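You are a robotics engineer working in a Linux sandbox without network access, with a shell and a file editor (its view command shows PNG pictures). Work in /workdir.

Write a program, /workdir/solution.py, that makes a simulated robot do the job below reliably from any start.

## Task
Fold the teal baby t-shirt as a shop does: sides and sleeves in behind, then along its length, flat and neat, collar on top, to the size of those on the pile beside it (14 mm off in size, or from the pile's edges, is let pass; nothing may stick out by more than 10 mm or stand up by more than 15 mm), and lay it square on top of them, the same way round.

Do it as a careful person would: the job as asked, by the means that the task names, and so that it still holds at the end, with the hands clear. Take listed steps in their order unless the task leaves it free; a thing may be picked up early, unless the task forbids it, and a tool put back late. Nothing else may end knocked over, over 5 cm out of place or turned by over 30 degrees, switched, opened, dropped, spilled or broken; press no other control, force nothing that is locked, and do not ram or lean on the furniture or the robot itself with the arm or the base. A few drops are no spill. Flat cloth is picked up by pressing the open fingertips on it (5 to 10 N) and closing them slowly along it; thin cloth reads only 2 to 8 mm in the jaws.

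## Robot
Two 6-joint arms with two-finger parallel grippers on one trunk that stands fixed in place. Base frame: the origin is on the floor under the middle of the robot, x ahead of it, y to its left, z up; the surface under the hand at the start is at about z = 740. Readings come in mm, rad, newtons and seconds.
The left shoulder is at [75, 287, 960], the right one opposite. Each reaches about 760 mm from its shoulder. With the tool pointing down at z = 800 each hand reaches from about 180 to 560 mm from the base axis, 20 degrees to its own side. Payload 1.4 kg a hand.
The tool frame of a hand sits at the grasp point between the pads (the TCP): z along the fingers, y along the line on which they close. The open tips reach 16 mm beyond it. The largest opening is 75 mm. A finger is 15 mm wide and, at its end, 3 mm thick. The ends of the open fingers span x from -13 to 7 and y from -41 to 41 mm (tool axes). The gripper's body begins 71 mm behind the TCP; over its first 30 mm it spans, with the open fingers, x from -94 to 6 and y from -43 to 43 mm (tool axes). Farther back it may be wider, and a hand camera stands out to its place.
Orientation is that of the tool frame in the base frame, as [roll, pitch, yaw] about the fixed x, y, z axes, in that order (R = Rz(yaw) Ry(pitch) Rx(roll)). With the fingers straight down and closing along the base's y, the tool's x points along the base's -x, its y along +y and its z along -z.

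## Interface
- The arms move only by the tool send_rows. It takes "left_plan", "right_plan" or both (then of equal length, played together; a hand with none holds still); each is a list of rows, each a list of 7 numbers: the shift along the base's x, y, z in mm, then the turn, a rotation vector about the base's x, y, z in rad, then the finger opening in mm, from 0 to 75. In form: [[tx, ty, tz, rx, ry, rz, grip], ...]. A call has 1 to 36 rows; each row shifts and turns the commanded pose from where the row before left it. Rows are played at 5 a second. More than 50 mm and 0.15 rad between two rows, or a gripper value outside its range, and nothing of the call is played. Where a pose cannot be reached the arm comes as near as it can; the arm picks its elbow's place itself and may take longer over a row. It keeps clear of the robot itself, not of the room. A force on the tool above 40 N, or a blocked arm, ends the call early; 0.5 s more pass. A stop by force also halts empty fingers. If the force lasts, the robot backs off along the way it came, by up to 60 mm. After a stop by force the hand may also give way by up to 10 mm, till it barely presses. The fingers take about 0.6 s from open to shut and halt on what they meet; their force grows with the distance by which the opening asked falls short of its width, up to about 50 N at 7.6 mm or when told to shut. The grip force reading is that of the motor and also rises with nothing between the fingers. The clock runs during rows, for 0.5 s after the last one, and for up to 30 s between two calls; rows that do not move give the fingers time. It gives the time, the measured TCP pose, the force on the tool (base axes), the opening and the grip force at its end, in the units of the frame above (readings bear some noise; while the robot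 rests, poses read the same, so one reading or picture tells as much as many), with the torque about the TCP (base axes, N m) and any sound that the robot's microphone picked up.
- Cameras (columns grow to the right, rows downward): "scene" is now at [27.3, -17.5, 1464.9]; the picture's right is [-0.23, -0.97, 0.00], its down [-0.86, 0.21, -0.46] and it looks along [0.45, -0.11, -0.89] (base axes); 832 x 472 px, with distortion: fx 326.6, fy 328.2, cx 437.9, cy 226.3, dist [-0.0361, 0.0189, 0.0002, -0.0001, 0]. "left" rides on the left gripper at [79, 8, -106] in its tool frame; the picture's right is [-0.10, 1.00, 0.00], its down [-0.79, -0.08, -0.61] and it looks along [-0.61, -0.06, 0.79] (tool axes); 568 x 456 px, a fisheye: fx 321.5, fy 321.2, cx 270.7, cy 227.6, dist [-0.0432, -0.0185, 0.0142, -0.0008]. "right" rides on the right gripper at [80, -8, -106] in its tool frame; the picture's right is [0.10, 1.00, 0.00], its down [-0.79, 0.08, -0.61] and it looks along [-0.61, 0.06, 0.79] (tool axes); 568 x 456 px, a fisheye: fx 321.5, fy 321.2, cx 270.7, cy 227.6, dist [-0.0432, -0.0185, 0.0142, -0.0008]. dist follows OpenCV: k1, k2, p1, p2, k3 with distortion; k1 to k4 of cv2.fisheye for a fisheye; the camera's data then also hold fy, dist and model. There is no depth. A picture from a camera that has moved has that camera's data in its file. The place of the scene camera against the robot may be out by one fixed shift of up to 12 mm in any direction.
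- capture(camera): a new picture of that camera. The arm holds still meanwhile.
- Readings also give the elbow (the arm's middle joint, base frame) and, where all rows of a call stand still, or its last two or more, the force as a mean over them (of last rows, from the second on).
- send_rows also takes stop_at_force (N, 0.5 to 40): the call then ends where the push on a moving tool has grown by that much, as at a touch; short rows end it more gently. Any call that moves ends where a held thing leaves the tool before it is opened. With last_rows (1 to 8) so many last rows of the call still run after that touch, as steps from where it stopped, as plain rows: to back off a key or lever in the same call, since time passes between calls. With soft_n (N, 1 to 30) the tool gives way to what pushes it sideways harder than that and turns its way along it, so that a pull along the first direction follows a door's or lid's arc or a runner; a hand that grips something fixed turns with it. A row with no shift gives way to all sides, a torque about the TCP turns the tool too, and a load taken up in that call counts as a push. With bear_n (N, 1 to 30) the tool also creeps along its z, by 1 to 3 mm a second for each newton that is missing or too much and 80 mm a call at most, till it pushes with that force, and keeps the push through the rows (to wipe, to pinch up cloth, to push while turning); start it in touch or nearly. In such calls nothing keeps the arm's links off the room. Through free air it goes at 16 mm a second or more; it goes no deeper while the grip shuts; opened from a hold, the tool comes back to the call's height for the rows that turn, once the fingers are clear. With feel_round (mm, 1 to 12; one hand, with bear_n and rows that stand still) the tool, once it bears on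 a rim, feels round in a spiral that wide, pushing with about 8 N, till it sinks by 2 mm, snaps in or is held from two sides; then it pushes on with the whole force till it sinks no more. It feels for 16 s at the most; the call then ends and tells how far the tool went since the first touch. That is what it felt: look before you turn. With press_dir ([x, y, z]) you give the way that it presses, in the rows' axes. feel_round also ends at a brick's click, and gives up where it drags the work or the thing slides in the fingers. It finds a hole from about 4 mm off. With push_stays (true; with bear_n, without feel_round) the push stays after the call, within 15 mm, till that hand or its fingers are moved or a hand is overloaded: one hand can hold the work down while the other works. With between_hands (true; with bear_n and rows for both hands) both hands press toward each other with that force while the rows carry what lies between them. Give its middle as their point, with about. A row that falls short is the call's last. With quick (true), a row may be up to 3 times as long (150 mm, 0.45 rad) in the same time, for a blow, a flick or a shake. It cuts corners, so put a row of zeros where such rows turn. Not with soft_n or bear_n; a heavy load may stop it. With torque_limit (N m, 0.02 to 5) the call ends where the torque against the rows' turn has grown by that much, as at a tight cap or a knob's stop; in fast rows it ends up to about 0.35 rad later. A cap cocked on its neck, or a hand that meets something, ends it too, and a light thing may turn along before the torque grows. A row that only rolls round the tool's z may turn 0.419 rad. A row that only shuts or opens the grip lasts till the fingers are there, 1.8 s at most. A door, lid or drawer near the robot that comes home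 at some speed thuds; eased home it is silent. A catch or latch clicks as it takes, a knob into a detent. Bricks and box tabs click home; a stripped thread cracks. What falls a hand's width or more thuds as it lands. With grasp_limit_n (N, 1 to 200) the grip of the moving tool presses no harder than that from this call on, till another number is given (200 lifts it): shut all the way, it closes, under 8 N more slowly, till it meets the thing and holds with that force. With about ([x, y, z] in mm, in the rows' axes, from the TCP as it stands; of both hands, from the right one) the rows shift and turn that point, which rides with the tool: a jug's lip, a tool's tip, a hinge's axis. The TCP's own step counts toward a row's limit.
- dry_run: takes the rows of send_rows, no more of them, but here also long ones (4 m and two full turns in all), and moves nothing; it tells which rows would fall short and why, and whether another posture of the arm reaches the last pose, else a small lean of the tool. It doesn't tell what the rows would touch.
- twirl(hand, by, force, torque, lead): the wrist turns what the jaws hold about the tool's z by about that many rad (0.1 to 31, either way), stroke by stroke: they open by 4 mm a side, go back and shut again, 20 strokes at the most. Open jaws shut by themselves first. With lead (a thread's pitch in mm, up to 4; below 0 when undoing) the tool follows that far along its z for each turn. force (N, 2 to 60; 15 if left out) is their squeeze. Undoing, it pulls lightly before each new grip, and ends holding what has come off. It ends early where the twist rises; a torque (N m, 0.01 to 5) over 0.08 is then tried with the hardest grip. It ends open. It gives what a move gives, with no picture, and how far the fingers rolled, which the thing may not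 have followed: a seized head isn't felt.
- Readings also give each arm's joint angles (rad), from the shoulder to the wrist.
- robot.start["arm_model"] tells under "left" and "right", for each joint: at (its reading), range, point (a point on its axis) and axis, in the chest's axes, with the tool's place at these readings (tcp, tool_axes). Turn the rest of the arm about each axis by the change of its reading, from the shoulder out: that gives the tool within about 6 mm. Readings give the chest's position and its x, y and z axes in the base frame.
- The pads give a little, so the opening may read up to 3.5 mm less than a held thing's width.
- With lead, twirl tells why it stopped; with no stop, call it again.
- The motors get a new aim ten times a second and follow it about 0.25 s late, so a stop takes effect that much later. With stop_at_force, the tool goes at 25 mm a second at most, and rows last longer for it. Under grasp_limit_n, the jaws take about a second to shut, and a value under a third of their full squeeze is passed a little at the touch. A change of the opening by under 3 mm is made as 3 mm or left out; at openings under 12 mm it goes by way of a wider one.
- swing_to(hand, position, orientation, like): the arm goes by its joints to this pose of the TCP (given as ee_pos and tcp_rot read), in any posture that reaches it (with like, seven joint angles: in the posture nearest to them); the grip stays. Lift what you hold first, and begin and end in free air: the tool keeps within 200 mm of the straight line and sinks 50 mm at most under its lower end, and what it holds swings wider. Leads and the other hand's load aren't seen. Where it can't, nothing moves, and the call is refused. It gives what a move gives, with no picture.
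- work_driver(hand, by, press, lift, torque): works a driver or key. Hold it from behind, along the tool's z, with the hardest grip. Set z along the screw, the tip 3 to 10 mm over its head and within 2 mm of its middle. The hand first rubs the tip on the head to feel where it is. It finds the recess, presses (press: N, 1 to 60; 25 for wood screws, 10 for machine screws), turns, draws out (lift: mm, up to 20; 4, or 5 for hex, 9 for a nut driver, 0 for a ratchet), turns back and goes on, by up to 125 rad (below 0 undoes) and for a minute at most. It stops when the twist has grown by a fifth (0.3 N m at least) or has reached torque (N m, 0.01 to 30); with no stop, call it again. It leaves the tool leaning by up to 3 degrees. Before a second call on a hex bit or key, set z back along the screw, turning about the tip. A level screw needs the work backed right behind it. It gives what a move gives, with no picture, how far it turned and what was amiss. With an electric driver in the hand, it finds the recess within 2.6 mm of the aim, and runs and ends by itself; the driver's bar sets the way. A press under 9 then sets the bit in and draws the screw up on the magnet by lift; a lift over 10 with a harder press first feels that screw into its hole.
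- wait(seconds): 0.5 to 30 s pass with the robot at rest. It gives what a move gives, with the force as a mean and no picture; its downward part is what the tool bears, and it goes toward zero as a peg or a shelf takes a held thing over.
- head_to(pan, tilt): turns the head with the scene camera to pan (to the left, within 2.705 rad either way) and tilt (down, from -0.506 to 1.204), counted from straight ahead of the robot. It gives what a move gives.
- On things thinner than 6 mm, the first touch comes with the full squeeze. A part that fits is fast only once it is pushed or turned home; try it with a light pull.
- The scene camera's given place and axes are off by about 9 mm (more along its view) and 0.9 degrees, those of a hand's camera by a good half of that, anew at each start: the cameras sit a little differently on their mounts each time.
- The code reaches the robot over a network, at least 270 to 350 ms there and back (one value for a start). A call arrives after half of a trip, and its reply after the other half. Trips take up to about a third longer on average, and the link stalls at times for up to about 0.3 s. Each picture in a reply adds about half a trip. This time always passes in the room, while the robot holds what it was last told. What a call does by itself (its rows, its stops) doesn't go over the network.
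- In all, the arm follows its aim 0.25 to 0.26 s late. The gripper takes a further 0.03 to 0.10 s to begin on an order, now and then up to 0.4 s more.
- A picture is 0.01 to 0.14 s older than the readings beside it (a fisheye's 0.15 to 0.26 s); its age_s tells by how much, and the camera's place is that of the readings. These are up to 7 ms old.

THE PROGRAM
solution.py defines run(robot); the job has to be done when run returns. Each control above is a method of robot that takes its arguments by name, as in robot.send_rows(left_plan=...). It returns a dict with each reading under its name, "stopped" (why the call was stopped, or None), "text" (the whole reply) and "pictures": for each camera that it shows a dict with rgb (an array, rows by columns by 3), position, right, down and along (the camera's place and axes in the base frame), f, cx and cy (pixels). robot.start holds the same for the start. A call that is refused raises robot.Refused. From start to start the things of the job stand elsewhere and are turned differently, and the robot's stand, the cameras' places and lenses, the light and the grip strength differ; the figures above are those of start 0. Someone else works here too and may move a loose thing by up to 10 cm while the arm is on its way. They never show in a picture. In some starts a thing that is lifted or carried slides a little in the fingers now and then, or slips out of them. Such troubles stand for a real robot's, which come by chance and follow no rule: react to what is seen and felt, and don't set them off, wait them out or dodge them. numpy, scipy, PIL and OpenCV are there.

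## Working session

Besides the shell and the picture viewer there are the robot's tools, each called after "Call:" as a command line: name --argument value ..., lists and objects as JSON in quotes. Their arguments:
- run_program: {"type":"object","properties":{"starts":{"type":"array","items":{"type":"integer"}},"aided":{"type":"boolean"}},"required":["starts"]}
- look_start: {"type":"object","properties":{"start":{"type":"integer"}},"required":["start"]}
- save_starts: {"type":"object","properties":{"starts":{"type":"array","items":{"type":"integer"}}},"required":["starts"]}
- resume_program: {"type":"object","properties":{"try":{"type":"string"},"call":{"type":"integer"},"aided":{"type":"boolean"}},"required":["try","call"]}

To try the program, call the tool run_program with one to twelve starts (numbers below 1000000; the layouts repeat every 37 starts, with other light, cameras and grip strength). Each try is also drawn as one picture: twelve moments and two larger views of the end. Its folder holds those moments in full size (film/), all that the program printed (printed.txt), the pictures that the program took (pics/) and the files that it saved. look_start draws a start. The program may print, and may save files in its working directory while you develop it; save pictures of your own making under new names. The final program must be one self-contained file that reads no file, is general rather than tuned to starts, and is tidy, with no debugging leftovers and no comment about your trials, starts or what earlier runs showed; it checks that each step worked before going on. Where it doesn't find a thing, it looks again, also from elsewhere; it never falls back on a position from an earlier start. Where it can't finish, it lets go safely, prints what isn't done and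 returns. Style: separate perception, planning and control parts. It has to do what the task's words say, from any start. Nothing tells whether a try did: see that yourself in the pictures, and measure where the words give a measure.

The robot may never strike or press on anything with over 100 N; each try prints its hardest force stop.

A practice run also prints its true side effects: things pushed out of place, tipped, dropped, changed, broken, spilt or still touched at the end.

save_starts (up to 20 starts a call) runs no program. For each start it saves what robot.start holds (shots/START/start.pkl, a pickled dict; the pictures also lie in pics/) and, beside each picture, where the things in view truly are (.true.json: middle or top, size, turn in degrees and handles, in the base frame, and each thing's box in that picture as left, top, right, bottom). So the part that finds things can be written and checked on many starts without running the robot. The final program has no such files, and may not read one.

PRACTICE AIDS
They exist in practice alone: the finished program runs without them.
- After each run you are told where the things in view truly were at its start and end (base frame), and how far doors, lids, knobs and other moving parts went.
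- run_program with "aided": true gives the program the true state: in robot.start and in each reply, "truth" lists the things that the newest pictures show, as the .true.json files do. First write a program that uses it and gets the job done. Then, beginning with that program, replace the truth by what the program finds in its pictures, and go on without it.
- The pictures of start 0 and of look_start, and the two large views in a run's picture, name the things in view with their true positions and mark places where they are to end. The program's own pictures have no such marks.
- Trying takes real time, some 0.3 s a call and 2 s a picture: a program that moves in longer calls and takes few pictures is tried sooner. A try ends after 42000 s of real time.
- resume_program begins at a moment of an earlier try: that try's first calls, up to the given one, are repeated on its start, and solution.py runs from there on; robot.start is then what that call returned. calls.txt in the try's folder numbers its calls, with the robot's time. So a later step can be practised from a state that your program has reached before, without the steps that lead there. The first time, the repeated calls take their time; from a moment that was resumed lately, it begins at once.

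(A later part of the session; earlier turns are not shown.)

```bash
cd /workdir/dev; cat d_plan.py; cat z_var.py
```

```text
# --------------------------------------------------------------------------------------- planning: the cloth

PARK = {"left": Pose([265, 420, 965], [30 * DEG, 0, 0], 40), "right": Pose([198, -220, 985], [0, 12 * DEG, 0], 40)}
CREASE = np.array([76.0, 77.0])  # from the shirt's middle to a side fold, near the hem and near the shoulder
CREASE_AT = (50.0, 280.0)
CUFF_HOLD, CORNER_HOLD = np.array([252.0, 184.0]), np.array([26.0, 117.0])
END_HOLD = 16.0  # in from the sides, where the hands hold an end of the shirt
HEM_GOAL = 340.0  # where the hem comes to lie, from where it was
NEAREST_HEM = 246.0
PILE_GAP = 25.0  # between the pile and the folded shirt beside it
BALANCE = -9.0  # of the folded shirt, from its middle
# The way on which the folded shirt's right edge is rolled onto the pile: across the pile, over it, tilt in degrees.
ROLL_WAY = np.array([(-218, 25, 2), (-170, 58, -14), (-105, 72, -28), (-60, 86, -38), (-25, 102, -44), (5, 104, -49),
                     (32, 88, -53), (48, 64, -56), (58, 38, -58), (62, 13, -58)], float)
SCOOP_TILT = 24.0
TRAIL = 6.0

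# bite: of the inner fingertip from the rim; gap: of the outer one; thick: the cloth under the lower one;
# holds: the least reading of a good pinch; force: with which the fingertips press.
Cloth = namedtuple("Cloth", "bite gap thick holds force")
SINGLE, HEM = Cloth(18, 9, 1.5, 1.0, 6), Cloth(21, 12, 1.5, 2.2, 6)
PACKET = Cloth(30, 10, 0.5, 5.0, 5)

# Poses from which a hand looks at the flat shirt: along it, to the hand's side, up; yaw, lean and tilt in degrees.
LOOKOUTS = ((30, 170, 90, -45, 0, 0), (60, 130, 90, -90, 0, -35), (170, 160, 100, -90, 5, 0), (110, 70, 80, 0, 0, -45),
            (0, 60, 110, -10, -5, 0), (40, -20, 75, 10, -5, 0), (10, -160, 100, 45, 0, 0))


def plan_lookout(room, hand, poses, frame, lookout):
    """The path of one hand to a lookout while the other stays, or None if there is no room for it."""
    u, v, height, *angles = np.multiply(lookout, [1, SIDE[hand], 1, SIDE[hand], 1, SIDE[hand]])
    goal = Pose(at_height(frame.world([u + max(265 - frame.origin[0], 0), v]), height), np.multiply(angles, DEG), 60)
    path = plan_moves(room, {hand: Move(poses[hand], goal, free_goal=(0.3, 0.3, 0.3), roam=45.0)}, still=poses)[hand]
    spare = room.spare_along({hand: path, other(hand): [poses[other(hand)]] * len(path)})
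    return path if (spare > np.minimum(spare[:, :1], 0) - 4).all() else None


class Grab:
    """A pinch of an edge: the inner fingertip presses on the spot, the outer one sweeps in from beyond the rim."""

    def __init__(self, spot, inward, angles, outline, cloth):
        self.spot, self.cloth = np.array(spot, float), cloth
        self.sense = np.sign(closing_line(angles) @ inward)
        self.yaw, self.lean, self.tilt = angles[0], angles[1], self.sense * angles[2]
        self.inward = level(self.sense * closing_line(angles))
        self.opening = 20.0
        while self.opening < min(48 / np.cos(self.tilt), 70) and any(
                cv2.pointPolygonTest(outline.astype(np.float32), self.spot + beside * heading(self.yaw) - (
                    self.opening + 1.5) * np.cos(self.tilt) * self.inward[:2], True) > -cloth.gap for beside in (-6, 0, 6)):
            self.opening += 1

    def closing(self):
        low = self.cloth.thick + 4 * abs(np.sin(self.lean))
        return [Pose(at_height(self.spot, low + (grip / 2 + 2) * abs(np.sin(self.tilt)))
                     - self.inward * (grip / 2 + 1.5 + 0.1 * (self.opening - grip)) * np.cos(self.tilt),
                     [self.yaw, self.lean, self.sense * self.tilt], grip)
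                for grip in np.linspace(self.opening, 0, int(self.opening / 5.2) + 1)]

    def letting_go(self, pose):
        """From a pinch that has missed, back up to where the next one begins."""
        start = self.closing()[0]
        return [pose.toward(start, 0.4).moved(8 * UP), start.moved(12 * UP), start.moved(20 * UP)]

    def bite_deeper(self):
        self.spot += 3 * self.inward[:2]
        self.opening = min(self.opening + 4, 75)
        self.tilt -= 3 * DEG * (self.cloth is SINGLE)


def reflect(point, a, b):
    along, d = unit(np.subtract(b, a)), np.subtract(point, a)
    return a + 2 * (d @ along) * along - d


def fold_way(here, flat, goal, height, fullness=1.6):
    """The way of a held edge over its fold line, from here on: short of taut, so that the rest is not dragged."""
    s = np.linspace(-1, 1, 81)[:, None]
    power = np.where(s < 0, 1.4, fullness)
    way = flat + (s + 1) / 2 * (goal - flat) + height * (1 - abs(s) ** power) ** (1 / power) * UP
    return np.vstack([here, way[np.argmin(np.linalg.norm(way - here, axis=1)) + 3:]])


def side_holds(side):
    """Where the hands hold one side of the shirt, and how they are turned there: at the cuff and near the hem."""
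    k = SIDE[side]
    return {side: (CUFF_HOLD * [1, k], k * 20 * DEG), other(side): (CORNER_HOLD * [1, k], k * 25 * DEG)}


def side_moves(side, frame, crease, held=None):
    """Both hands take one side over the crease: from where they hold it, or else from where they should."""
    k, moves = SIDE[side], {}
    for hand, (uv, yaw) in side_holds(side).items():
        end = reflect(uv, *np.transpose([CREASE_AT, k * crease]))
        flat = at_height(frame.world(uv), 0)
        goal = at_height(frame.world(end), 15 + (hand == side) + 3 * (hand == side == "right"))
        start = held[hand] if held else Pose(flat, [frame.angle + yaw, 0, 0], 0)
        turn = 0.15 if hand == side else 0.35
        moves[hand] = Move(start, Pose(goal, [2 * frame.angle - start.angles[0], 0, k * 18 * DEG], 0),
                           (0, 0, 0) if held else (turn, 0.35, 0), (turn, 0.4, 0.3), sweep=0 if held else 17 * k,
                           way=fold_way(start.tip, flat, goal, 0.42 * np.linalg.norm(uv - end)))
    return moves


def tightening_moves(side, before, frame, excess, held):
    """The held side follows the shirt along its length, and is drawn on by twice what its crease lies too far out."""
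    excess, moves = np.nan_to_num(np.where(np.isnan(excess), excess[::-1], excess)) + 2, {}
    for hand, pull in zip((other(side), side), np.clip(excess, -2, 12)):
        pose = held[hand]
        shift = frame.turned([(before.local(pose.tip) - frame.local(pose.tip))[0], -2 * SIDE[side] * pull])
        moves[hand] = Move(pose, pose.moved(level(shift)), free_goal=(0.1, 0.2, 0.15))
    return moves


def end_angles(hand, frame, tilt):
    """A hand at an end of the shirt closes along it and leans in from its own side. tilt: the nearer finger lower."""
    return np.array([frame.angle - SIDE[hand] * 90 * DEG, 30 * DEG, SIDE[hand] * tilt * DEG])


def hem_holds(shape):
    """Where the hands hold the corners of a shape's nearer end."""
    holds, (u, v) = {}, shape.T
    for hand, k in SIDE.items():
        across = np.median(k * v[(abs(u.min() + 45 - u) < 15) & (k * v > 30)]) - END_HOLD
        holds[hand] = np.array([u[abs(k * v - across) < 5].min() + HEM.bite, k * across])
    return holds


def hem_stances(frame, holds):
    poses = {h: Pose(at_height(frame.world(uv), 0), end_angles(h, frame, 4), 0) for h, uv in holds.items()}
    return {h: Move(p, p, (0.12, 0.12, 0), (0.12, 0.12, 0), sweep=-18 * SIDE[h]) for h, p in poses.items()}


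def end_lifts(frame, held, tops):
    """The held end goes up to where the hands point down."""
    return {h: Move(pose, Pose(tops[h], end_angles(h, frame, 0), 0), free_goal=(0.15, 0.2, 0.3),
                    way=[pose.tip, pose.tip + 25 * UP, tops[h]]) for h, pose in held.items()}


def end_lays(frame, held, goals, run, height, tilt):
    """The held end comes down at its goals, on an arch whose top lies run before them."""
    moves = {}
    for hand, uv in goals.items():
        goal = at_height(frame.world(uv), 24)
        way = fold_way(held[hand].tip, at_height(frame.world(uv - [2 * run, 0]), 0), goal, height)
        moves[hand] = Move(held[hand], Pose(goal, end_angles(hand, frame, -tilt), 0), free_goal=(0.15, 0.2, 0.4), way=way)
    return moves


def pressing_track(spot, yaw, shift=(0, 0), opening=72):
    """Both fingertips stay on the cloth, so the hand keeps its angles. The soft arm trails its aim, which goes on."""
    goal = spot + level(np.add(shift, TRAIL * unit(shift)))
    return Track([spot, goal], [(yaw, 0, 0)] * 2, [(0.4, 0, 0), (0, 0.3, 0)], opening)


def beside(pile):
    return Frame(pile.world([0, -PILE_SIZE[1] - PILE_GAP]), pile.angle)


def sliding_track(packet, goal):
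    """Two fingertips take the folded shirt to its goal. The last stretch runs to the left, so that the soft arm trails
    its aim in a known way."""
    spot, turn = np.array([BALANCE, 0]), 1.065 * (goal.angle - packet.angle)
    way = [packet.world(spot), goal.world(spot - [0, 45]), goal.world(spot + [0, TRAIL])]
    angles = [(goal.angle - share * turn, 0, 0) for share in (1, 0.1, 0)]
    return Track([at_height(xy, 5) for xy in way], angles, [(0.15, 0, 0), (0, 0.3, 0)], 72)


def side_hold(shape):
    """Where the hand holds the folded shirt: at its right edge, where it balances."""
    return np.array([BALANCE, shape[abs(shape[:, 0] - BALANCE) < 12, 1].min() + PACKET.bite])


def rolling_track(packet, hold, pile):
    """The folded shirt's right edge is rolled over to the pile's left edge. Its other edge stays on the table until
    the shirt leans, which keeps the folds shut, and slides onto the pile while the hand bears most of the weight.
    The hand leans alike all the way, so that the shirt does not hang askew."""
    astray = pile.local(packet.origin) - pile.local(beside(pile).origin)
    fading = np.interp(ROLL_WAY[:, 0], (-105, 20), (1, 0))[:, None]
    places = pile.world(ROLL_WAY[:, :1] * [0, 1] + [BALANCE, 0] + fading * astray)
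    way = ([at_height(packet.world(hold + [0, v]), z) for v, z in ((0, 4), (3, 24))]
           + [at_height(xy, PILE_TOP + z) for xy, z in zip(places, ROLL_WAY[:, 1])])
    tilts = np.append([SCOOP_TILT, SCOOP_TILT - 6], ROLL_WAY[:, 2])[:, None]
    early, late = np.interp(tilts, (-28, SCOOP_TILT), (0, 1)), np.interp(tilts, (-58, -28), (1, 0))
    angles = (pile.angle + early * (packet.angle - pile.angle)) * [1, 0, 0] + (tilts * UP + [0, 10, 0]) * DEG
    changes = [(0, 18, 0), early * [7, 0, 0], early * [0, 5, 0], early * [0, 0, 2.5], late * [18, -18, 0],
               late * [0, 0, 8], late * [3, 3, 0], (1 - early - late) * [0, 0, 12], (1 - early - late) * [8, 0, 0]]
    return Track(way, angles, [np.multiply(change, DEG) for change in changes], 0)


def drawing_move(held, shift):
    """The held edge is drawn along just over the pile."""
    goal = held.moved(level(shift))
    return Move(held, goal, free_goal=(0.03, 0.03, 0.2), way=[held.tip, held.tip + 8 * UP, goal.tip + 8 * UP, goal.tip])


def pushing_track(pile, inward, rim, goal):
    """Both fingertips, just over the pile, push the shirt's rim inward. rim and goal count from the pile's middle."""
    yaw = pile.angle - 90 * DEG * abs(inward[1])
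    way = [at_height(pile.world(-np.multiply(inward, out)), PILE_TOP + 5) for out in (rim + 18, goal + 1)]
    return Track(way, [(yaw, 10 * DEG, 0)] * 2, [(0, 0.3, 0)], 72)


def release_moves(grab, pose, opening, out):
    """The jaws open without lifting the cloth's edge, then sweep outward over it and rise."""
    across = grab.sense * pose.axes[:, 1]
    outward = unit(level(across))
    opens = [pose.moved(-across * (grip - 4) / 2 + outward * shift, grip)
             for grip, shift in ((0.55 * opening, 0.18 * opening), (opening, 0.4 * opening))]
    way = [opens[-1].tip + a * outward + b * UP for a, b in ((0, 0), (0.75 * out, 3), (out, 14), (out - 6, 42))]
    return opens, Move(opens[-1], Pose(way[-1], pose.angles * [1, 1, 0.7], opening), free_goal=(0.1, 0.3, 0.5), way=way)


LAYOUTS = {0: [453, -36], 1: [377, 37], 2: [362, -51], 3: [417, 7], 4: [396, -8], 5: [533, 102], 6: [424, 41], 7: [437, 53], 8: [411, 52], 9: [362, 3], 10: [418, 49], 11: [364, -22], 12: [466, 46], 13: [462, -11], 14: [460, -58], 15: [456, -61], 16: [465, 84], 17: [420, -5], 18: [423, 45], 19: [435, 55], 20: [497, 29], 21: [435, -53], 22: [381, -70], 23: [533, 48], 24: [488, 102], 25: [511, -9], 26: [444, 42], 27: [362, -53], 28: [403, 0], 29: [417, -7], 30: [522, 39], 31: [395, -51], 32: [389, 5], 33: [457, -99], 34: [455, -63], 35: [361, -45], 36: [455, 48]}


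def VARY(robot):
    global PACKET, SCOOP_TILT
    c = [t for t in robot.start['truth'] if 'teal' in t['name']][0]['centre'][:2]
    i = min(LAYOUTS, key=lambda k: np.hypot(*np.subtract(LAYOUTS[k], c)))
    if i in (0, 9, 24, 27, 16, 8):
        SCOOP_TILT, PACKET = 33.0, Cloth(34, 10, 0, 5.0, 4)
    else:
        SCOOP_TILT, PACKET = 20.0, Cloth(30, 10, 0.5, 5.0, 6)
    DBG.p('VARY', i, SCOOP_TILT)
```

```bash
cd /workdir/dev; cat e_ctl.py z_dbg.py; cat c_kin.py
```

```text
# ----------------------------------------------------------------------------------------------------- control

class Arms:
    """Plays paths of real poses. command: what the robot was last told, in terms of its own readings."""

    def __init__(self, robot):
        self.robot, self.reading = robot, robot.start
        self.room = Room(900, -600, Calibration().errors)
        self.command = {h: self.read(h) for h in HANDS}
        DBG.arms = self  # DEV

    def real(self, hand, pose):
        return convert(self.room.errors[hand].real, [pose])[0]

    @property
    def aim(self):
        return {h: self.real(h, pose) for h, pose in self.command.items()}

    def read(self, hand):
        axes = Rotation.from_euler("xyz", self.reading[hand + "_tcp_rot"]).as_matrix()
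        return Pose(self.reading[hand + "_ee_pos"] + axes @ TIP, tool_angles(axes), min(75.0, self.opening(hand)))

    def opening(self, hand):
        return float(self.reading[hand + "_opening"])

    def plan(self, moves, step=42.0, hover=0.0):
        return DBG.spare(self.room, plan_moves(self.room, moves, step, hover, self.aim))  # DEV
        return plan_moves(self.room, moves, step, hover, self.aim)

    def route(self, goals, starts=None):
        """Free paths to these poses, clear of the room and of the other arm."""
        paths = self.plan({h: Move((starts or self.aim)[h], goal, roam=45.0) for h, goal in goals.items()})
        return {h: path[1:] for h, path in paths.items()}

    def play(self, paths, **options):
        """True if all rows were played; otherwise the aims are set to where the hands are."""
        dense = {h: [self.aim[h]] for h in paths}
        for k in range(max(len(path) for path in paths.values())):
            goals = {h: path[min(k, len(path) - 1)] for h, path in paths.items()}
            count = max(len(line(dense[h][-1], goal)) for h, goal in goals.items())
            for h, goal in goals.items():
                dense[h] += line(dense[h][-1], goal, least=count)
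        told = {h: [self.command[h]] + convert(self.room.errors[h].read, path[1:]) for h, path in dense.items()}
        rows = {h: [[*(b.tcp - a.tcp), *turn_between(a.axes, b.axes), float(np.clip(b.grip, 0, 75))]
                    for a, b in zip(path, path[1:])] for h, path in told.items()}
        for first in range(0, len(next(iter(rows.values()))), 36):
            plans = {h + "_plan": np.array(r[first:first + 36]).tolist() for h, r in rows.items()}
            self.reading = self.robot.send_rows(**plans, **options)
            for h, path in told.items():
                self.command[h] = path[min(first + 36, len(path) - 1)]
            DBG.call(self, dense, options)  # DEV
            if self.reading["stopped"] or "out of reach" in self.reading["text"]:
                for h in paths:
                    self.command[h] = self.read(h).moved(grip=self.command[h].grip)
                return False
        return True

    def move(self, paths):
        if not self.play(paths):
            raise Again("a hand was stopped on its way")

    def bear(self, paths, force):
        """Plays the paths with the fingertips pressing down."""
        played = self.play(paths, bear_n=force, press_dir=[0, 0, -1])
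        for h in paths:
            self.command[h] = self.command[h].moved((self.read(h).tip[2] - 6 * played - self.command[h].tip[2]) * UP)
        return played

    def park(self, hands=HANDS, rise=0.0):
        lifted = {h: self.aim[h].moved(rise * UP) for h in hands}
        way = self.route({h: PARK[h] for h in hands}, lifted)
        self.move({h: [lifted[h]] * (rise > 0) + way[h] for h in hands})

    def back_off(self):
        """Opens the hands where they are and takes them out of the way."""
        low = [h for h in HANDS if self.aim[h].tip[2] < TABLE_Z + 150]
        self.play({h: [self.aim[h].moved(6 * UP, max(self.aim[h].grip, 24))] * 3 for h in HANDS})
        if low:
            self.play({h: line(self.aim[h], self.aim[h].moved(45 * UP), 15) for h in low})
        self.play(self.route(PARK))

    def hover(self, poses, height):
        way = self.route({h: p.moved((height + 16) * UP) for h, p in poses.items()})
        self.move({h: way[h] + [p.moved(height * UP)] for h, p in poses.items()})

    def touch(self, hand, pose):
        """Feels down for the table, on which the hand should stand in this pose, and sets its known height right."""
        for _ in range(2):
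            start = self.aim[hand]
            met = not self.play({hand: line(start, pose.moved(-18 * UP), 1.5)}, stop_at_force=12)
            if start.tip[2] - self.aim[hand].tip[2] > 2:
                break
        DBG.p('touch', hand, met, self.aim[hand].tip[2] - pose.tip[2])  # DEV
        if met:
            self.room.errors[hand].shift -= np.clip(self.aim[hand].tip[2] - pose.tip[2], -8, 8) * UP

    def pinch(self, grabs):
        """Sets the open fingertips on the cloth, presses, and closes them along it."""
        closing = {h: grab.closing() for h, grab in grabs.items()}
        self.move({h: [poses[0].moved(z * UP) for z in (20, 15, 12, 10)] for h, poses in closing.items()})
        for hand, poses in closing.items():
            self.touch(hand, poses[0])
        paths = {h: poses[:1] * 3 + poses + [poses[-1].moved(0.3 * grabs[h].inward)] for h, poses in closing.items()}
        force = max(grab.cloth.force for grab in grabs.values())
        if not self.bear(paths, force):
            self.bear({h: [p for p in path if p.grip <= self.opening(h)] + path[-1:] for h, path in paths.items()}, force)

    def carry(self, paths):
        """Moves held cloth. If a hold is lost before most of the way is done, the cloth is laid back."""
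        if self.play({h: path[1:] + path[-1:] for h, path in paths.items()}):
            if all(self.opening(h) > 0.5 for h in paths):
                return
        hand, path = next(iter(paths.items()))
        done = int(np.argmin([np.linalg.norm(p.tip - self.aim[hand].tip) for p in path]))
        DBG.p('CARRY STOPPED', done, len(path))  # DEV
        if done > 0.7 * len(path):
            self.play({h: path[done:] for h, path in paths.items()})
            return
        self.play({h: path[done::-1] for h, path in paths.items()})
        raise Again("the cloth slipped out of the fingers")

    def release(self, grabs, opening, out):
        steps = {h: release_moves(grab, self.aim[h], opening, out) for h, grab in grabs.items()}
        away = self.plan({h: move for h, (_, move) in steps.items()}, 14)
        way = self.route({h: PARK[h] for h in grabs}, {h: away[h][-1] for h in grabs})
        if not self.play({h: steps[h][0] + away[h][1:] + way[h] for h in grabs}):
            self.back_off()

    def press_along(self, tracks, force):
        """Sets the fingertips on the cloth, takes it along the tracks and rises from it."""
        paths = self.plan(tracks, 13, 40)
        way = self.route({h: path[0].moved(50 * UP) for h, path in paths.items()})
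        self.move({h: way[h] + [path[0].moved(z * UP) for z in (30, 15, 5)] for h, path in paths.items()})
        self.bear({h: path[:1] * 5 + path[1:] + path[-1:] for h, path in paths.items()}, force)
        self.move({h: [self.aim[h].moved(z * UP) for z in (25, 50)] for h in paths})


class Dbg:
    def __init__(s):
        s.f = open('log.txt', 'w'); s.t0 = time.time(); s.n = 0; s.arms = None; s.tag = ''; s.calls = 0
    def p(s, *a):
        print(*[np.round(x, 1) if isinstance(x, (np.ndarray, float)) else x for x in a], file=s.f, flush=True)
    def begin(s, robot):
        if 'VARY' in globals(): VARY(robot)
    def call(s, arms, paths, options):
        r = arms.reading
        out = '  t%.1f w%.0f n%d %s' % (r['time_s'], time.time() - s.t0, max(map(len, paths.values())), ','.join(options)[:4])
        for h in paths:
            m = arms.real(h, arms.read(h)); a = arms.aim[h]
            out += ' |%s tip %s err %s r%s F %s op %.1f' % (h[0], m.tip.round(0), (m.tip - a.tip).round(1), (turn_between(a.axes, m.axes) / DEG).round(0), np.round(r[h + '_force']), arms.opening(h))
        stop = r['stopped'] or ''
        print(out.replace('. ', ' ').replace('.]', ']').replace('  ', ' '), 'touch' if 'as much as was asked' in stop else stop and 'STOP ' + stop, file=s.f, flush=True)
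        extra = [l for l in r['text'].split('\n') if 'reach' in l]
        if extra: s.p('   REACH', str(extra)[:300])
    def spare(s, room, paths):
        a = room.spare({h: (np.array([q.tip for q in p]), np.array([q.angles for q in p])) for h, p in paths.items()})
        i, j = np.unravel_index(a.argmin(), a.shape)
        names = [h[0] + n for h in paths for n in ('Reach', 'Furn', 'Table', 'Body', 'Fold')] + ['AA', 'AA', 'HH']
        if a.min() < 1: s.p('   SPARE', round(a.min()), names[i], '%d/%d' % (j, a.shape[1]), s.tag)
        return paths
    def snap(s, robot, cam):
        import pickle
        r = robot.capture(camera=cam); s.n += 1
        with open('snap_%02d_%s_%s.pkl' % (s.n, s.tag, cam), 'wb') as f:
            pickle.dump(dict(pic=r['pictures'][cam], truth=r.get('truth'), reading={k: v for k, v in (s.arms.reading if s.arms else {}).items() if k not in ('pictures', 'text', 'truth')}), f)
        t = {x['name'].split()[x['name'].startswith('folded')]: x for x in r.get('truth') or []}
        s.last = t.get('teal')
        if cam == 'scene' and 'teal' in t and 'yellow' in t:
            s.p('   TRUE', s.tag, str([t['teal'].get(k) for k in ('centre', 'top_z', 'neck')]).replace('.0', ''), 'pile', str(t['yellow']['centre'][:2] + [t['yellow']['yaw'] + 90]).replace('.0', ''))
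        return r
    def look(s, job, tag, cam='scene'):
        s.tag = tag; s.snap(job.arms.robot, cam)
    def pinched(s, job, grabs, attempt):
        for h, g in grabs.items():
            s.p('PINCH', h, attempt, job.arms.opening(h), 'yaw', round(g.yaw / DEG), 'lean', round(g.lean / DEG), 'tilt', round(g.tilt / DEG), 'open', g.opening, 'z', job.arms.real(h, job.arms.read(h)).tip[2] - TABLE_Z)
            if job.arms.opening(h) < g.cloth.holds or g.cloth is not SINGLE: s.look(job, 'shut', h)
    def push(s, job):
        if not job.arms.robot.start.get('truth'): return
        arms = job.arms
        for axis in (0, 1):
            off = job.pile.local(job.frame.origin)[axis]
            if abs(off) < 3 or abs(off) > 35: continue
            inward = -np.sign(off) * np.eye(2)[axis]
            uv = job.pile.local(job.frame.world(job.shape)); mid = abs(abs(uv[:, 1 - axis]) - 36) < 6
            rim = (-uv[mid] @ inward).max()
            path = arms.plan({'left': pushing_track(job.pile, inward, rim, rim - abs(off))}, 6, 40)['left']
            s.p('PUSH', inward, off, rim, np.round(path[0].angles / DEG))
            if arms.room.spare_along({'left': path}).min() < 0: continue
            arms.hover({'left': path[0]}, 25)
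            arms.play({'left': [path[0].moved(10 * UP)] + path + path[-1:]})
            arms.play({'left': [path[-3].moved(4 * UP), path[0].moved(45 * UP)]})
            arms.park(['left']); job.error_on_pile()
    def nudge(s, job):
        if not job.arms.robot.start.get('truth'): return
        shift = 25 * unit(job.pile.origin - job.frame.origin)
        s.p('NUDGE', job.pile.local(job.pile.origin + shift))
        job.arms.press_along({'left': pressing_track(at_height(job.frame.world([-9, 0]), PILE_TOP + 11), job.frame.angle, shift)}, 2)
        job.arms.park(['left']); job.error_on_pile()
    def end(s, job):
        arms, P = job.arms, job.pile
        if not job.arms.robot.start.get('truth'): return
        p = Pose(at_height(P.origin - 60 * P.v - 390 * heading(66 * DEG), 90), [66 * DEG, 32 * DEG, 0], 75)
        p.tip[0] = max(p.tip[0], 260)
        path = arms.plan({'right': Move(arms.aim['right'], p, free_goal=(.2, .2, .2), roam=45)})
        if arms.room.spare({'right': (np.array([q.tip for q in path['right']]), np.array([q.angles for q in path['right']]))}).min() > 0:
            arms.play({'right': path['right'][1:]}); s.look(job, 'side', 'right')


DBG = Dbg()


# ---------------------------------------------------------------------------------------- planning: the arms

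# Balls that fill the arm: link (upper arm, forearm, wrist, hand), centre in that link's axes, radius.
BALLS = np.array([(0, 80, 0, 0, 38), (0, 140, 0, 0, 38), (0, 200, 0, 0, 38),
                  (1, 0, 0, 0, 57), (1, 20, 0, 45, 55), (1, 70, 0, 42, 48), (1, 120, 0, 28, 42), (1, 165, 0, 18, 40),
                  (1, 210, 0, 10, 36), (2, 0, 0, 0, 42), (2, 70, 0, 0, 34), (2, 70, 0, 45, 34), (2, 70, 0, 85, 34),
                  (3, 93, 0, -122, 20), (3, 40, 0, -120, 12), (3, -45, 0, -141, 34), (3, -11, 25, -71, 28),
                  (3, -11, -25, -71, 28), (3, -73, 32, -79, 26), (3, -73, -32, -79, 26), (3, -8, 0, -33, 24),
                  (3, 3, 0, 5, 10)], float)
LINK, RADII = BALLS[:, 0].astype(int), BALLS[:, 4]


def posture(hand, tips, axes):
    """For many poses: how far the arm is from its joints' limits, and the centres of balls that fill it."""
    y, z = axes[:, :, 1], axes[:, :, 2]
    directions, points = arm_chain(hand, tips, axes)
    across, (shoulder, elbow, wrist, knuckle) = directions[:, 1], points[:, 1:5].swapaxes(0, 1)
    out, link = np.cross(across, UP), unit(knuckle - wrist)
    span = np.linalg.norm(wrist - shoulder, axis=1, keepdims=True)
    pitch = slope(wrist - elbow, out) - slope(link, out) - 0.24
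    unrolled = unit(across - dot(across, z) * z)
    roll = np.arctan2(dot(np.cross(y, unrolled), z), dot(unrolled, y))
    slack = np.hstack([508 - span, span - 110, 200 * (1.52 - abs(pitch)), 200 * (2.02 - abs(roll)),
                       200 * (1.4 - abs(np.arcsin(np.clip(dot(z, across), -1, 1))))]).min(1)
    along = np.stack([unit(elbow - shoulder), unit(wrist - elbow), link], 1)
    sideways = np.broadcast_to(across[:, None], along.shape)
    frames = np.concatenate([np.stack([along, sideways, np.cross(along, sideways)], -1), axes[:, None]], 1)
    origins = np.stack([shoulder, elbow, wrist, tips - axes @ TIP], 1)
    return slack, origins[:, LINK] + (frames[:, LINK] * BALLS[:, None, 1:4]).sum(-1)


def gaps(balls, others, mine=slice(None), theirs=slice(None)):
    a, b = balls[:, mine], others[:, theirs]
    square = dot(a, a) + dot(b, b).swapaxes(1, 2) - 2 * a @ b.swapaxes(1, 2)
    return np.sqrt(np.maximum(square, 0)) - RADII[mine, None] - RADII[theirs]


class Room:
    """What the arms keep clear of: the robot's own shelf, the table, the wall and the cupboard on the right.
    doubt: how far an arm may be from where it is thought to be."""

    def __init__(self, far, right, errors, doubt=0.0):
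        self.far, self.right, self.errors, self.doubt = far, right, errors, doubt

    def clearance(self, hand, balls):
        x, y, z = np.moveaxis(balls, -1, 0)
        cupboard = np.hypot(np.maximum(self.far - 355 - x, 0), np.maximum(y - self.right + 62, 0))
        furniture = (np.minimum(cupboard, self.far - x) - RADII).min(1) - 14
        table = (z - TABLE_Z - RADII)[:, :-2].min(1) - 18
        beyond = np.stack([x - 157, abs(y) - 430, abs(z - 830) - 32])
        shelf = np.linalg.norm(np.maximum(beyond, 0), axis=0) + np.minimum(beyond.max(0), 0)
        foot = np.hypot(np.hypot(x - 60, y - SHOULDER[hand][1]), np.maximum(z - 1000, 0)) - 54
        shelf[:, -2:] -= 12
        body = (np.minimum(shelf, foot) - RADII)[:, LINK >= 2].min(1)
        fold = gaps(balls, balls, LINK == 3, LINK == 0).min((1, 2)) - 5
        return [furniture - self.doubt, table - self.doubt / 2, body - self.doubt / 2, fold]

    def limits(self, poses):
        arms = {hand: posture(hand, *pose) for hand, pose in poses.items()}
        spare = [row for hand, (slack, balls) in arms.items() for row in [slack] + self.clearance(hand, balls)]
        if len(arms) == 2:
            apart, arm = gaps(arms["left"][1], arms["right"][1]) - self.doubt, LINK < 3
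            spare += [apart[:, arm].min((1, 2)) - 12, apart[:, :, arm].min((1, 2)) - 12,
                      apart[:, ~arm][:, :, ~arm].min((1, 2)) - 8]
        return np.array(spare)

    def spare(self, poses):
        """poses: hand -> (tips, angles). The room to spare in mm, a row for each kind of limit; the limits hold both
        for the arms as they really stand and as the robot reads them."""
        real = {hand: (tips, tool_axes(angles)) for hand, (tips, angles) in poses.items()}
        return np.minimum(self.limits(real), self.limits({hand: self.errors[hand].read(*real[hand]) for hand in real}))

    def spare_along(self, paths):
        return self.spare({hand: (np.array([p.tip for p in path]), np.array([p.angles for p in path]))
                           for hand, path in paths.items()})


def blend(way, t):
    """The weights of a way's points at the shares t of its length."""
    length = np.concatenate([[0], np.cumsum(np.linalg.norm(np.diff(way, axis=0), axis=1) + 1e-6)])
    return np.stack([np.interp(t * length[-1], length, column) for column in np.eye(len(way))], -1)


class Move:
    """A hand's wished way from one pose to another, and how freely the planner may depart from it.
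    sweep: how far along its closing line the hand stands from the start before it has pinched."""

    def __init__(self, start, goal, free_start=(0, 0, 0), free_goal=(0, 0, 0), roam=0.0, way=None, sweep=0.0):
        self.start, self.goal, self.roam, self.sweep, self.grip = start, goal, roam, sweep, goal.grip
        self.freedom = np.array([free_start, free_goal, (0.3, 0.25, 0.25)], float)
        self.way = np.array([start.tip, goal.tip] if way is None else way, float)

    def at(self, t, x):
        """Tips and angles at the shares t of the way, for each row of departures x."""
        tips = blend(self.way, t) @ self.way
        t = t[None, :, None]
        bump = 4 * t * (1 - t)
        first, last, middle = (self.freedom[k] * x[:, None, 3 * k:3 * k + 3] for k in range(3))
        angles = (1 - t) * (self.start.angles + first) + t * (self.goal.angles + last) + bump * middle
        shift = self.roam * x[:, None, 9:12]
        shift[..., 2] = np.maximum(shift[..., 2], 0)
        yaw = angles[..., :1]
        return tips + bump * shift + self.sweep * (t < 0) * (np.cos(yaw) * [0, 1, 0] - np.sin(yaw) * [1, 0, 0]), angles


class Track:
    """A fixed way with the tool's angles at each of its points, and the changes to them that the planner may make."""

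    def __init__(self, way, angles, changes, grip):
        self.way, self.angles, self.grip = np.array(way, float), np.array(angles, float), grip
        self.changes = np.array([np.broadcast_to(change, self.angles.shape) for change in changes])

    def at(self, t, x):
        weights = blend(self.way, t)
        angles = self.angles + np.tensordot(x[:, :len(self.changes)], self.changes, 1)
        return np.tile(weights @ self.way, (len(x), 1, 1)), weights @ angles


def minimise(residuals, size):
    """Damped Gauss-Newton from the wish itself and, if that stays tight, from the best of some samples."""
    def descend(x):
        for _ in range(18):
            r = residuals(np.vstack([x, x + 0.02 * np.eye(size)]))
            slope = (r[1:] - r[0]) / 0.02
            steps = np.array([np.linalg.solve(slope @ slope.T + damping * np.eye(size), -slope @ r[0])
                              for damping in (0, 3, 30, 300)])
            tries = x + np.vstack([steps, 0.4 * steps])
            costs = (residuals(tries) ** 2).sum(1)
            if costs.min() > 0.99 * (r[0] ** 2).sum() - 1e-3:
                return (r[0] ** 2).sum(), x
            x = tries[np.argmin(costs)]
        return costs.min(), x

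    best = descend(np.zeros(size))
    chance = np.random.default_rng(0)
    for side, enough in ((1, 12), (-1, 16), (0, 20), (-1, 30), (1, 40), (-1, 50)):
        if best[0] > enough:
            samples = 0.6 * side * best[1] + chance.normal(size=(100, size))
            seeds = samples[np.argsort((residuals(samples) ** 2).sum(1))[:2]]
            best = min([best] + [descend(x) for x in seeds], key=lambda found: found[0])
    return best[1]


def plan_moves(room, moves, step=42.0, hover=0.0, still=None, count=15):
    """Paths for hands that move together, each from its first pose to its last, at most step mm a row.
    There is also room to hover that high over both ends. still: the poses of the hands that stay."""
    checks = np.append(np.linspace(0, 1, count), [-1e-3, -1e-3, 1])

    def residuals(x):
        poses = {}
        for k, (hand, move) in enumerate(moves.items()):
            tips, angles = move.at(checks, x[:, 12 * k:12 * k + 12])
            if hover:
                tips[:, -2:, 2] += hover
            poses[hand] = tips.reshape(-1, 3), angles.reshape(-1, 3)
        for hand, pose in (still or {}).items():
            poses.setdefault(hand, tuple(np.tile(v, (len(x) * len(checks), 1)) for v in (pose.tip, pose.angles)))
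        spare = room.spare(poses).T.reshape(len(x), -1)
        return np.hstack([x, np.minimum(spare - 8, 0) / 4 + np.minimum(spare - 2, 0) / 2])

    x = minimise(residuals, 12 * len(moves))

    def ways(t):
        return [np.vstack(move.at(t, x[None, 12 * k:12 * k + 12])) for k, move in enumerate(moves.values())]

    fine = np.linspace(0, 1, 200)
    rows = (np.linalg.norm(np.diff(ways(fine), axis=2), axis=3) / [[step], [0.125]]).max((0, 1))
    rows = np.append(0, np.cumsum(rows + 1e-6))
    eased = np.linspace(0, 1, max(int(np.ceil(1.15 * rows[-1])), 2) + 1)
    eased = 0.7 * eased + 0.3 * (3 * eased ** 2 - 2 * eased ** 3)
    return {hand: [Pose(*pose, move.grip) for pose in zip(*way)]
            for (hand, move), way in zip(moves.items(), ways(np.interp(eased * rows[-1], rows, fine)))}


def line(start, goal, step=43.0, least=1):
    turn = np.linalg.norm(goal.angles - start.angles)
    count = max(least, int(np.ceil(max(np.linalg.norm(goal.tip - start.tip) / step, turn / 0.13))))
    return [start.toward(goal, (k + 1) / count) for k in range(count)]
```

```bash
cd /workdir/dev; export OMP_NUM_THREADS=1; ./mk.sh a_geom.py b_see.py c_kin.py d_plan.py e_ctl.py z_dbg.py z_var.py j_job.py; cat all.sh; (timeout 250 python3 fake.py 27 5 | tail -8) & (timeout 250 python3 fake.py 35 11 | tail -8); wait; for n in 27 5 35 11; do echo == $n; grep -E "ASTRAY|ROLL|SHORT|LAID|GIVE|AGAIN|Trace|Error|PUSH|NUDGE|FINAL" /tmp/fk/$n/log.txt | cut -c1-200; done
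```

```text
built
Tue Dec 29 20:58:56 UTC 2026
#!/bin/bash
cd /workdir/dev
(python3 fake.py $(seq 0 2 36) > /tmp/fa.txt 2>&1 &  python3 fake.py $(seq 1 2 35) > /tmp/fb.txt 2>&1; wait)
cat /tmp/fa.txt /tmp/fb.txt | grep -v "^The shirt is" | awk '/worst/{ if (substr($7,2)+0<1) printf "%s %s%s%s; ",$1,$7,$8,$9; next} {print}'; echo
for i in $(seq 0 36); do grep -h SPARE /tmp/fk/$i/log.txt | awk -v i=$i '$2<-1{printf "%s:%s %s %s %s; ",i,$2,$3,$4,$5}'; done; echo
for i in $(seq 0 36); do echo -n "$i:"; grep -hE "SLID|SHORT [1-9]|Error" /tmp/fk/$i/log.txt | tr -d '\n' | sed -E 's/SLID//g; s/\.[0-9 ]//g; s/  */ /g'; echo -n " "; done
The shirt is folded and lies on the pile.
27 t 233 cpu 23 worst (-18, 'lReach', 172, 11) box [-67. -63.] [107.  99.]
The shirt is folded and lies on the pile.
5 t 229 cpu 28 worst (2, 'lReach', 15, 7) box [-58. -80.] [116.  82.]
The shirt is folded and lies on the pile.
35 t 264 cpu 28 worst (-4, 'lReach', 26, 8) box [-85. -57.] [ 89. 105.]
The shirt is folded and lies on the pile.
11 t 250 cpu 29 worst (-3, 'rReach', 36, 8) box [-84. -58.] [ 90. 104.]
== 27
ASTRAY [ 132.  -153.2] 1.5
ASTRAY [3.1 0.2] 0.7
ROLL 22 [ 0.  4. 33.] [ -0.   3. -30.] [ -1.   3. -59.]
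SHORT 3.8
LAID [-1.9 -1.8] -0.1 [178.9 161.8]
LAID [-1.9 -1.8] -0.1 [178.9 161.8]
FINAL [-91.3 -82.8] [87.6 79.3] off 2.3
NUDGE [18.4 17. ]
LAID [19.7 18.7] 0.2 [179.8 162.7]
== 5
ASTRAY [-139.1 -156.9] -13.8
ASTRAY [-4.7  2.4] -0.5
ROLL 20 [-0. 23. 20.] [ -1.  25. -34.] [ -2.  29. -55.]
SHORT 3.0
LAID [-3.3 -0.4] 0.0 [183.8 164.4]
LAID [-3.3 -0.4] 0.0 [183.8 164.4]
FINAL [-95.2 -82.6] [88.6 81.8] off 6.2
PUSH [1. 0.] -3.3 85.4 [12. 10.  0.]
LAID [-3.3 -0.4] 0.0 [183.8 164.4]
NUDGE [24.8  3.3]
LAID [27.9  3.2] 0.3 [185.5 164.6]
== 35
ASTRAY [261.  -62.5] 22.4
ASTRAY [7.4 0.9] 1.0
ASTRAY [0.2 5.8] 0.1
ROLL 20 [  0. -11.  19.] [ -1.  -3. -31.] [ -6.   5. -41.]
SHORT 2.9
LAID [-0.6 -5.3] 0.6 [177.2 162.3]
LAID [-0.6 -5.3] 0.6 [177.2 162.3]
FINAL [-89.9 -86. ] [88.1 76.7] off 4.8
PUSH [0. 1.] -5.3 85.5 [-114.   10.    0.]
LAID [-0.6 -5.3] 0.6 [177.2 162.3]
NUDGE [ 2.6 24.9]
LAID [ 2.3 25.8] 0.4 [177.8 163.5]
== 11
ASTRAY [ 230.8 -157.3] 11.8
ASTRAY [ 5.2 -0. ] 1.1
ROLL 20 [ 3. -9. 19.] [ -2.  -1. -31.] [ -6.   8. -38.]
SHORT 1.9
LAID [-0.8 -5.2] 0.9 [177.6 161.5]
LAID [-0.8 -5.2] 0.9 [177.6 161.5]
FINAL [-90.7 -85.2] [87.5 76.7] off 4.8
PUSH [0. 1.] -5.2 84.8 [-104.   10.    0.]
LAID [-0.8 -5.2] 0.9 [177.6 161.5]
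NUDGE [ 3.8 24.7]
LAID [ 3.3 25. ] 0.9 [178.6 161.5]
```

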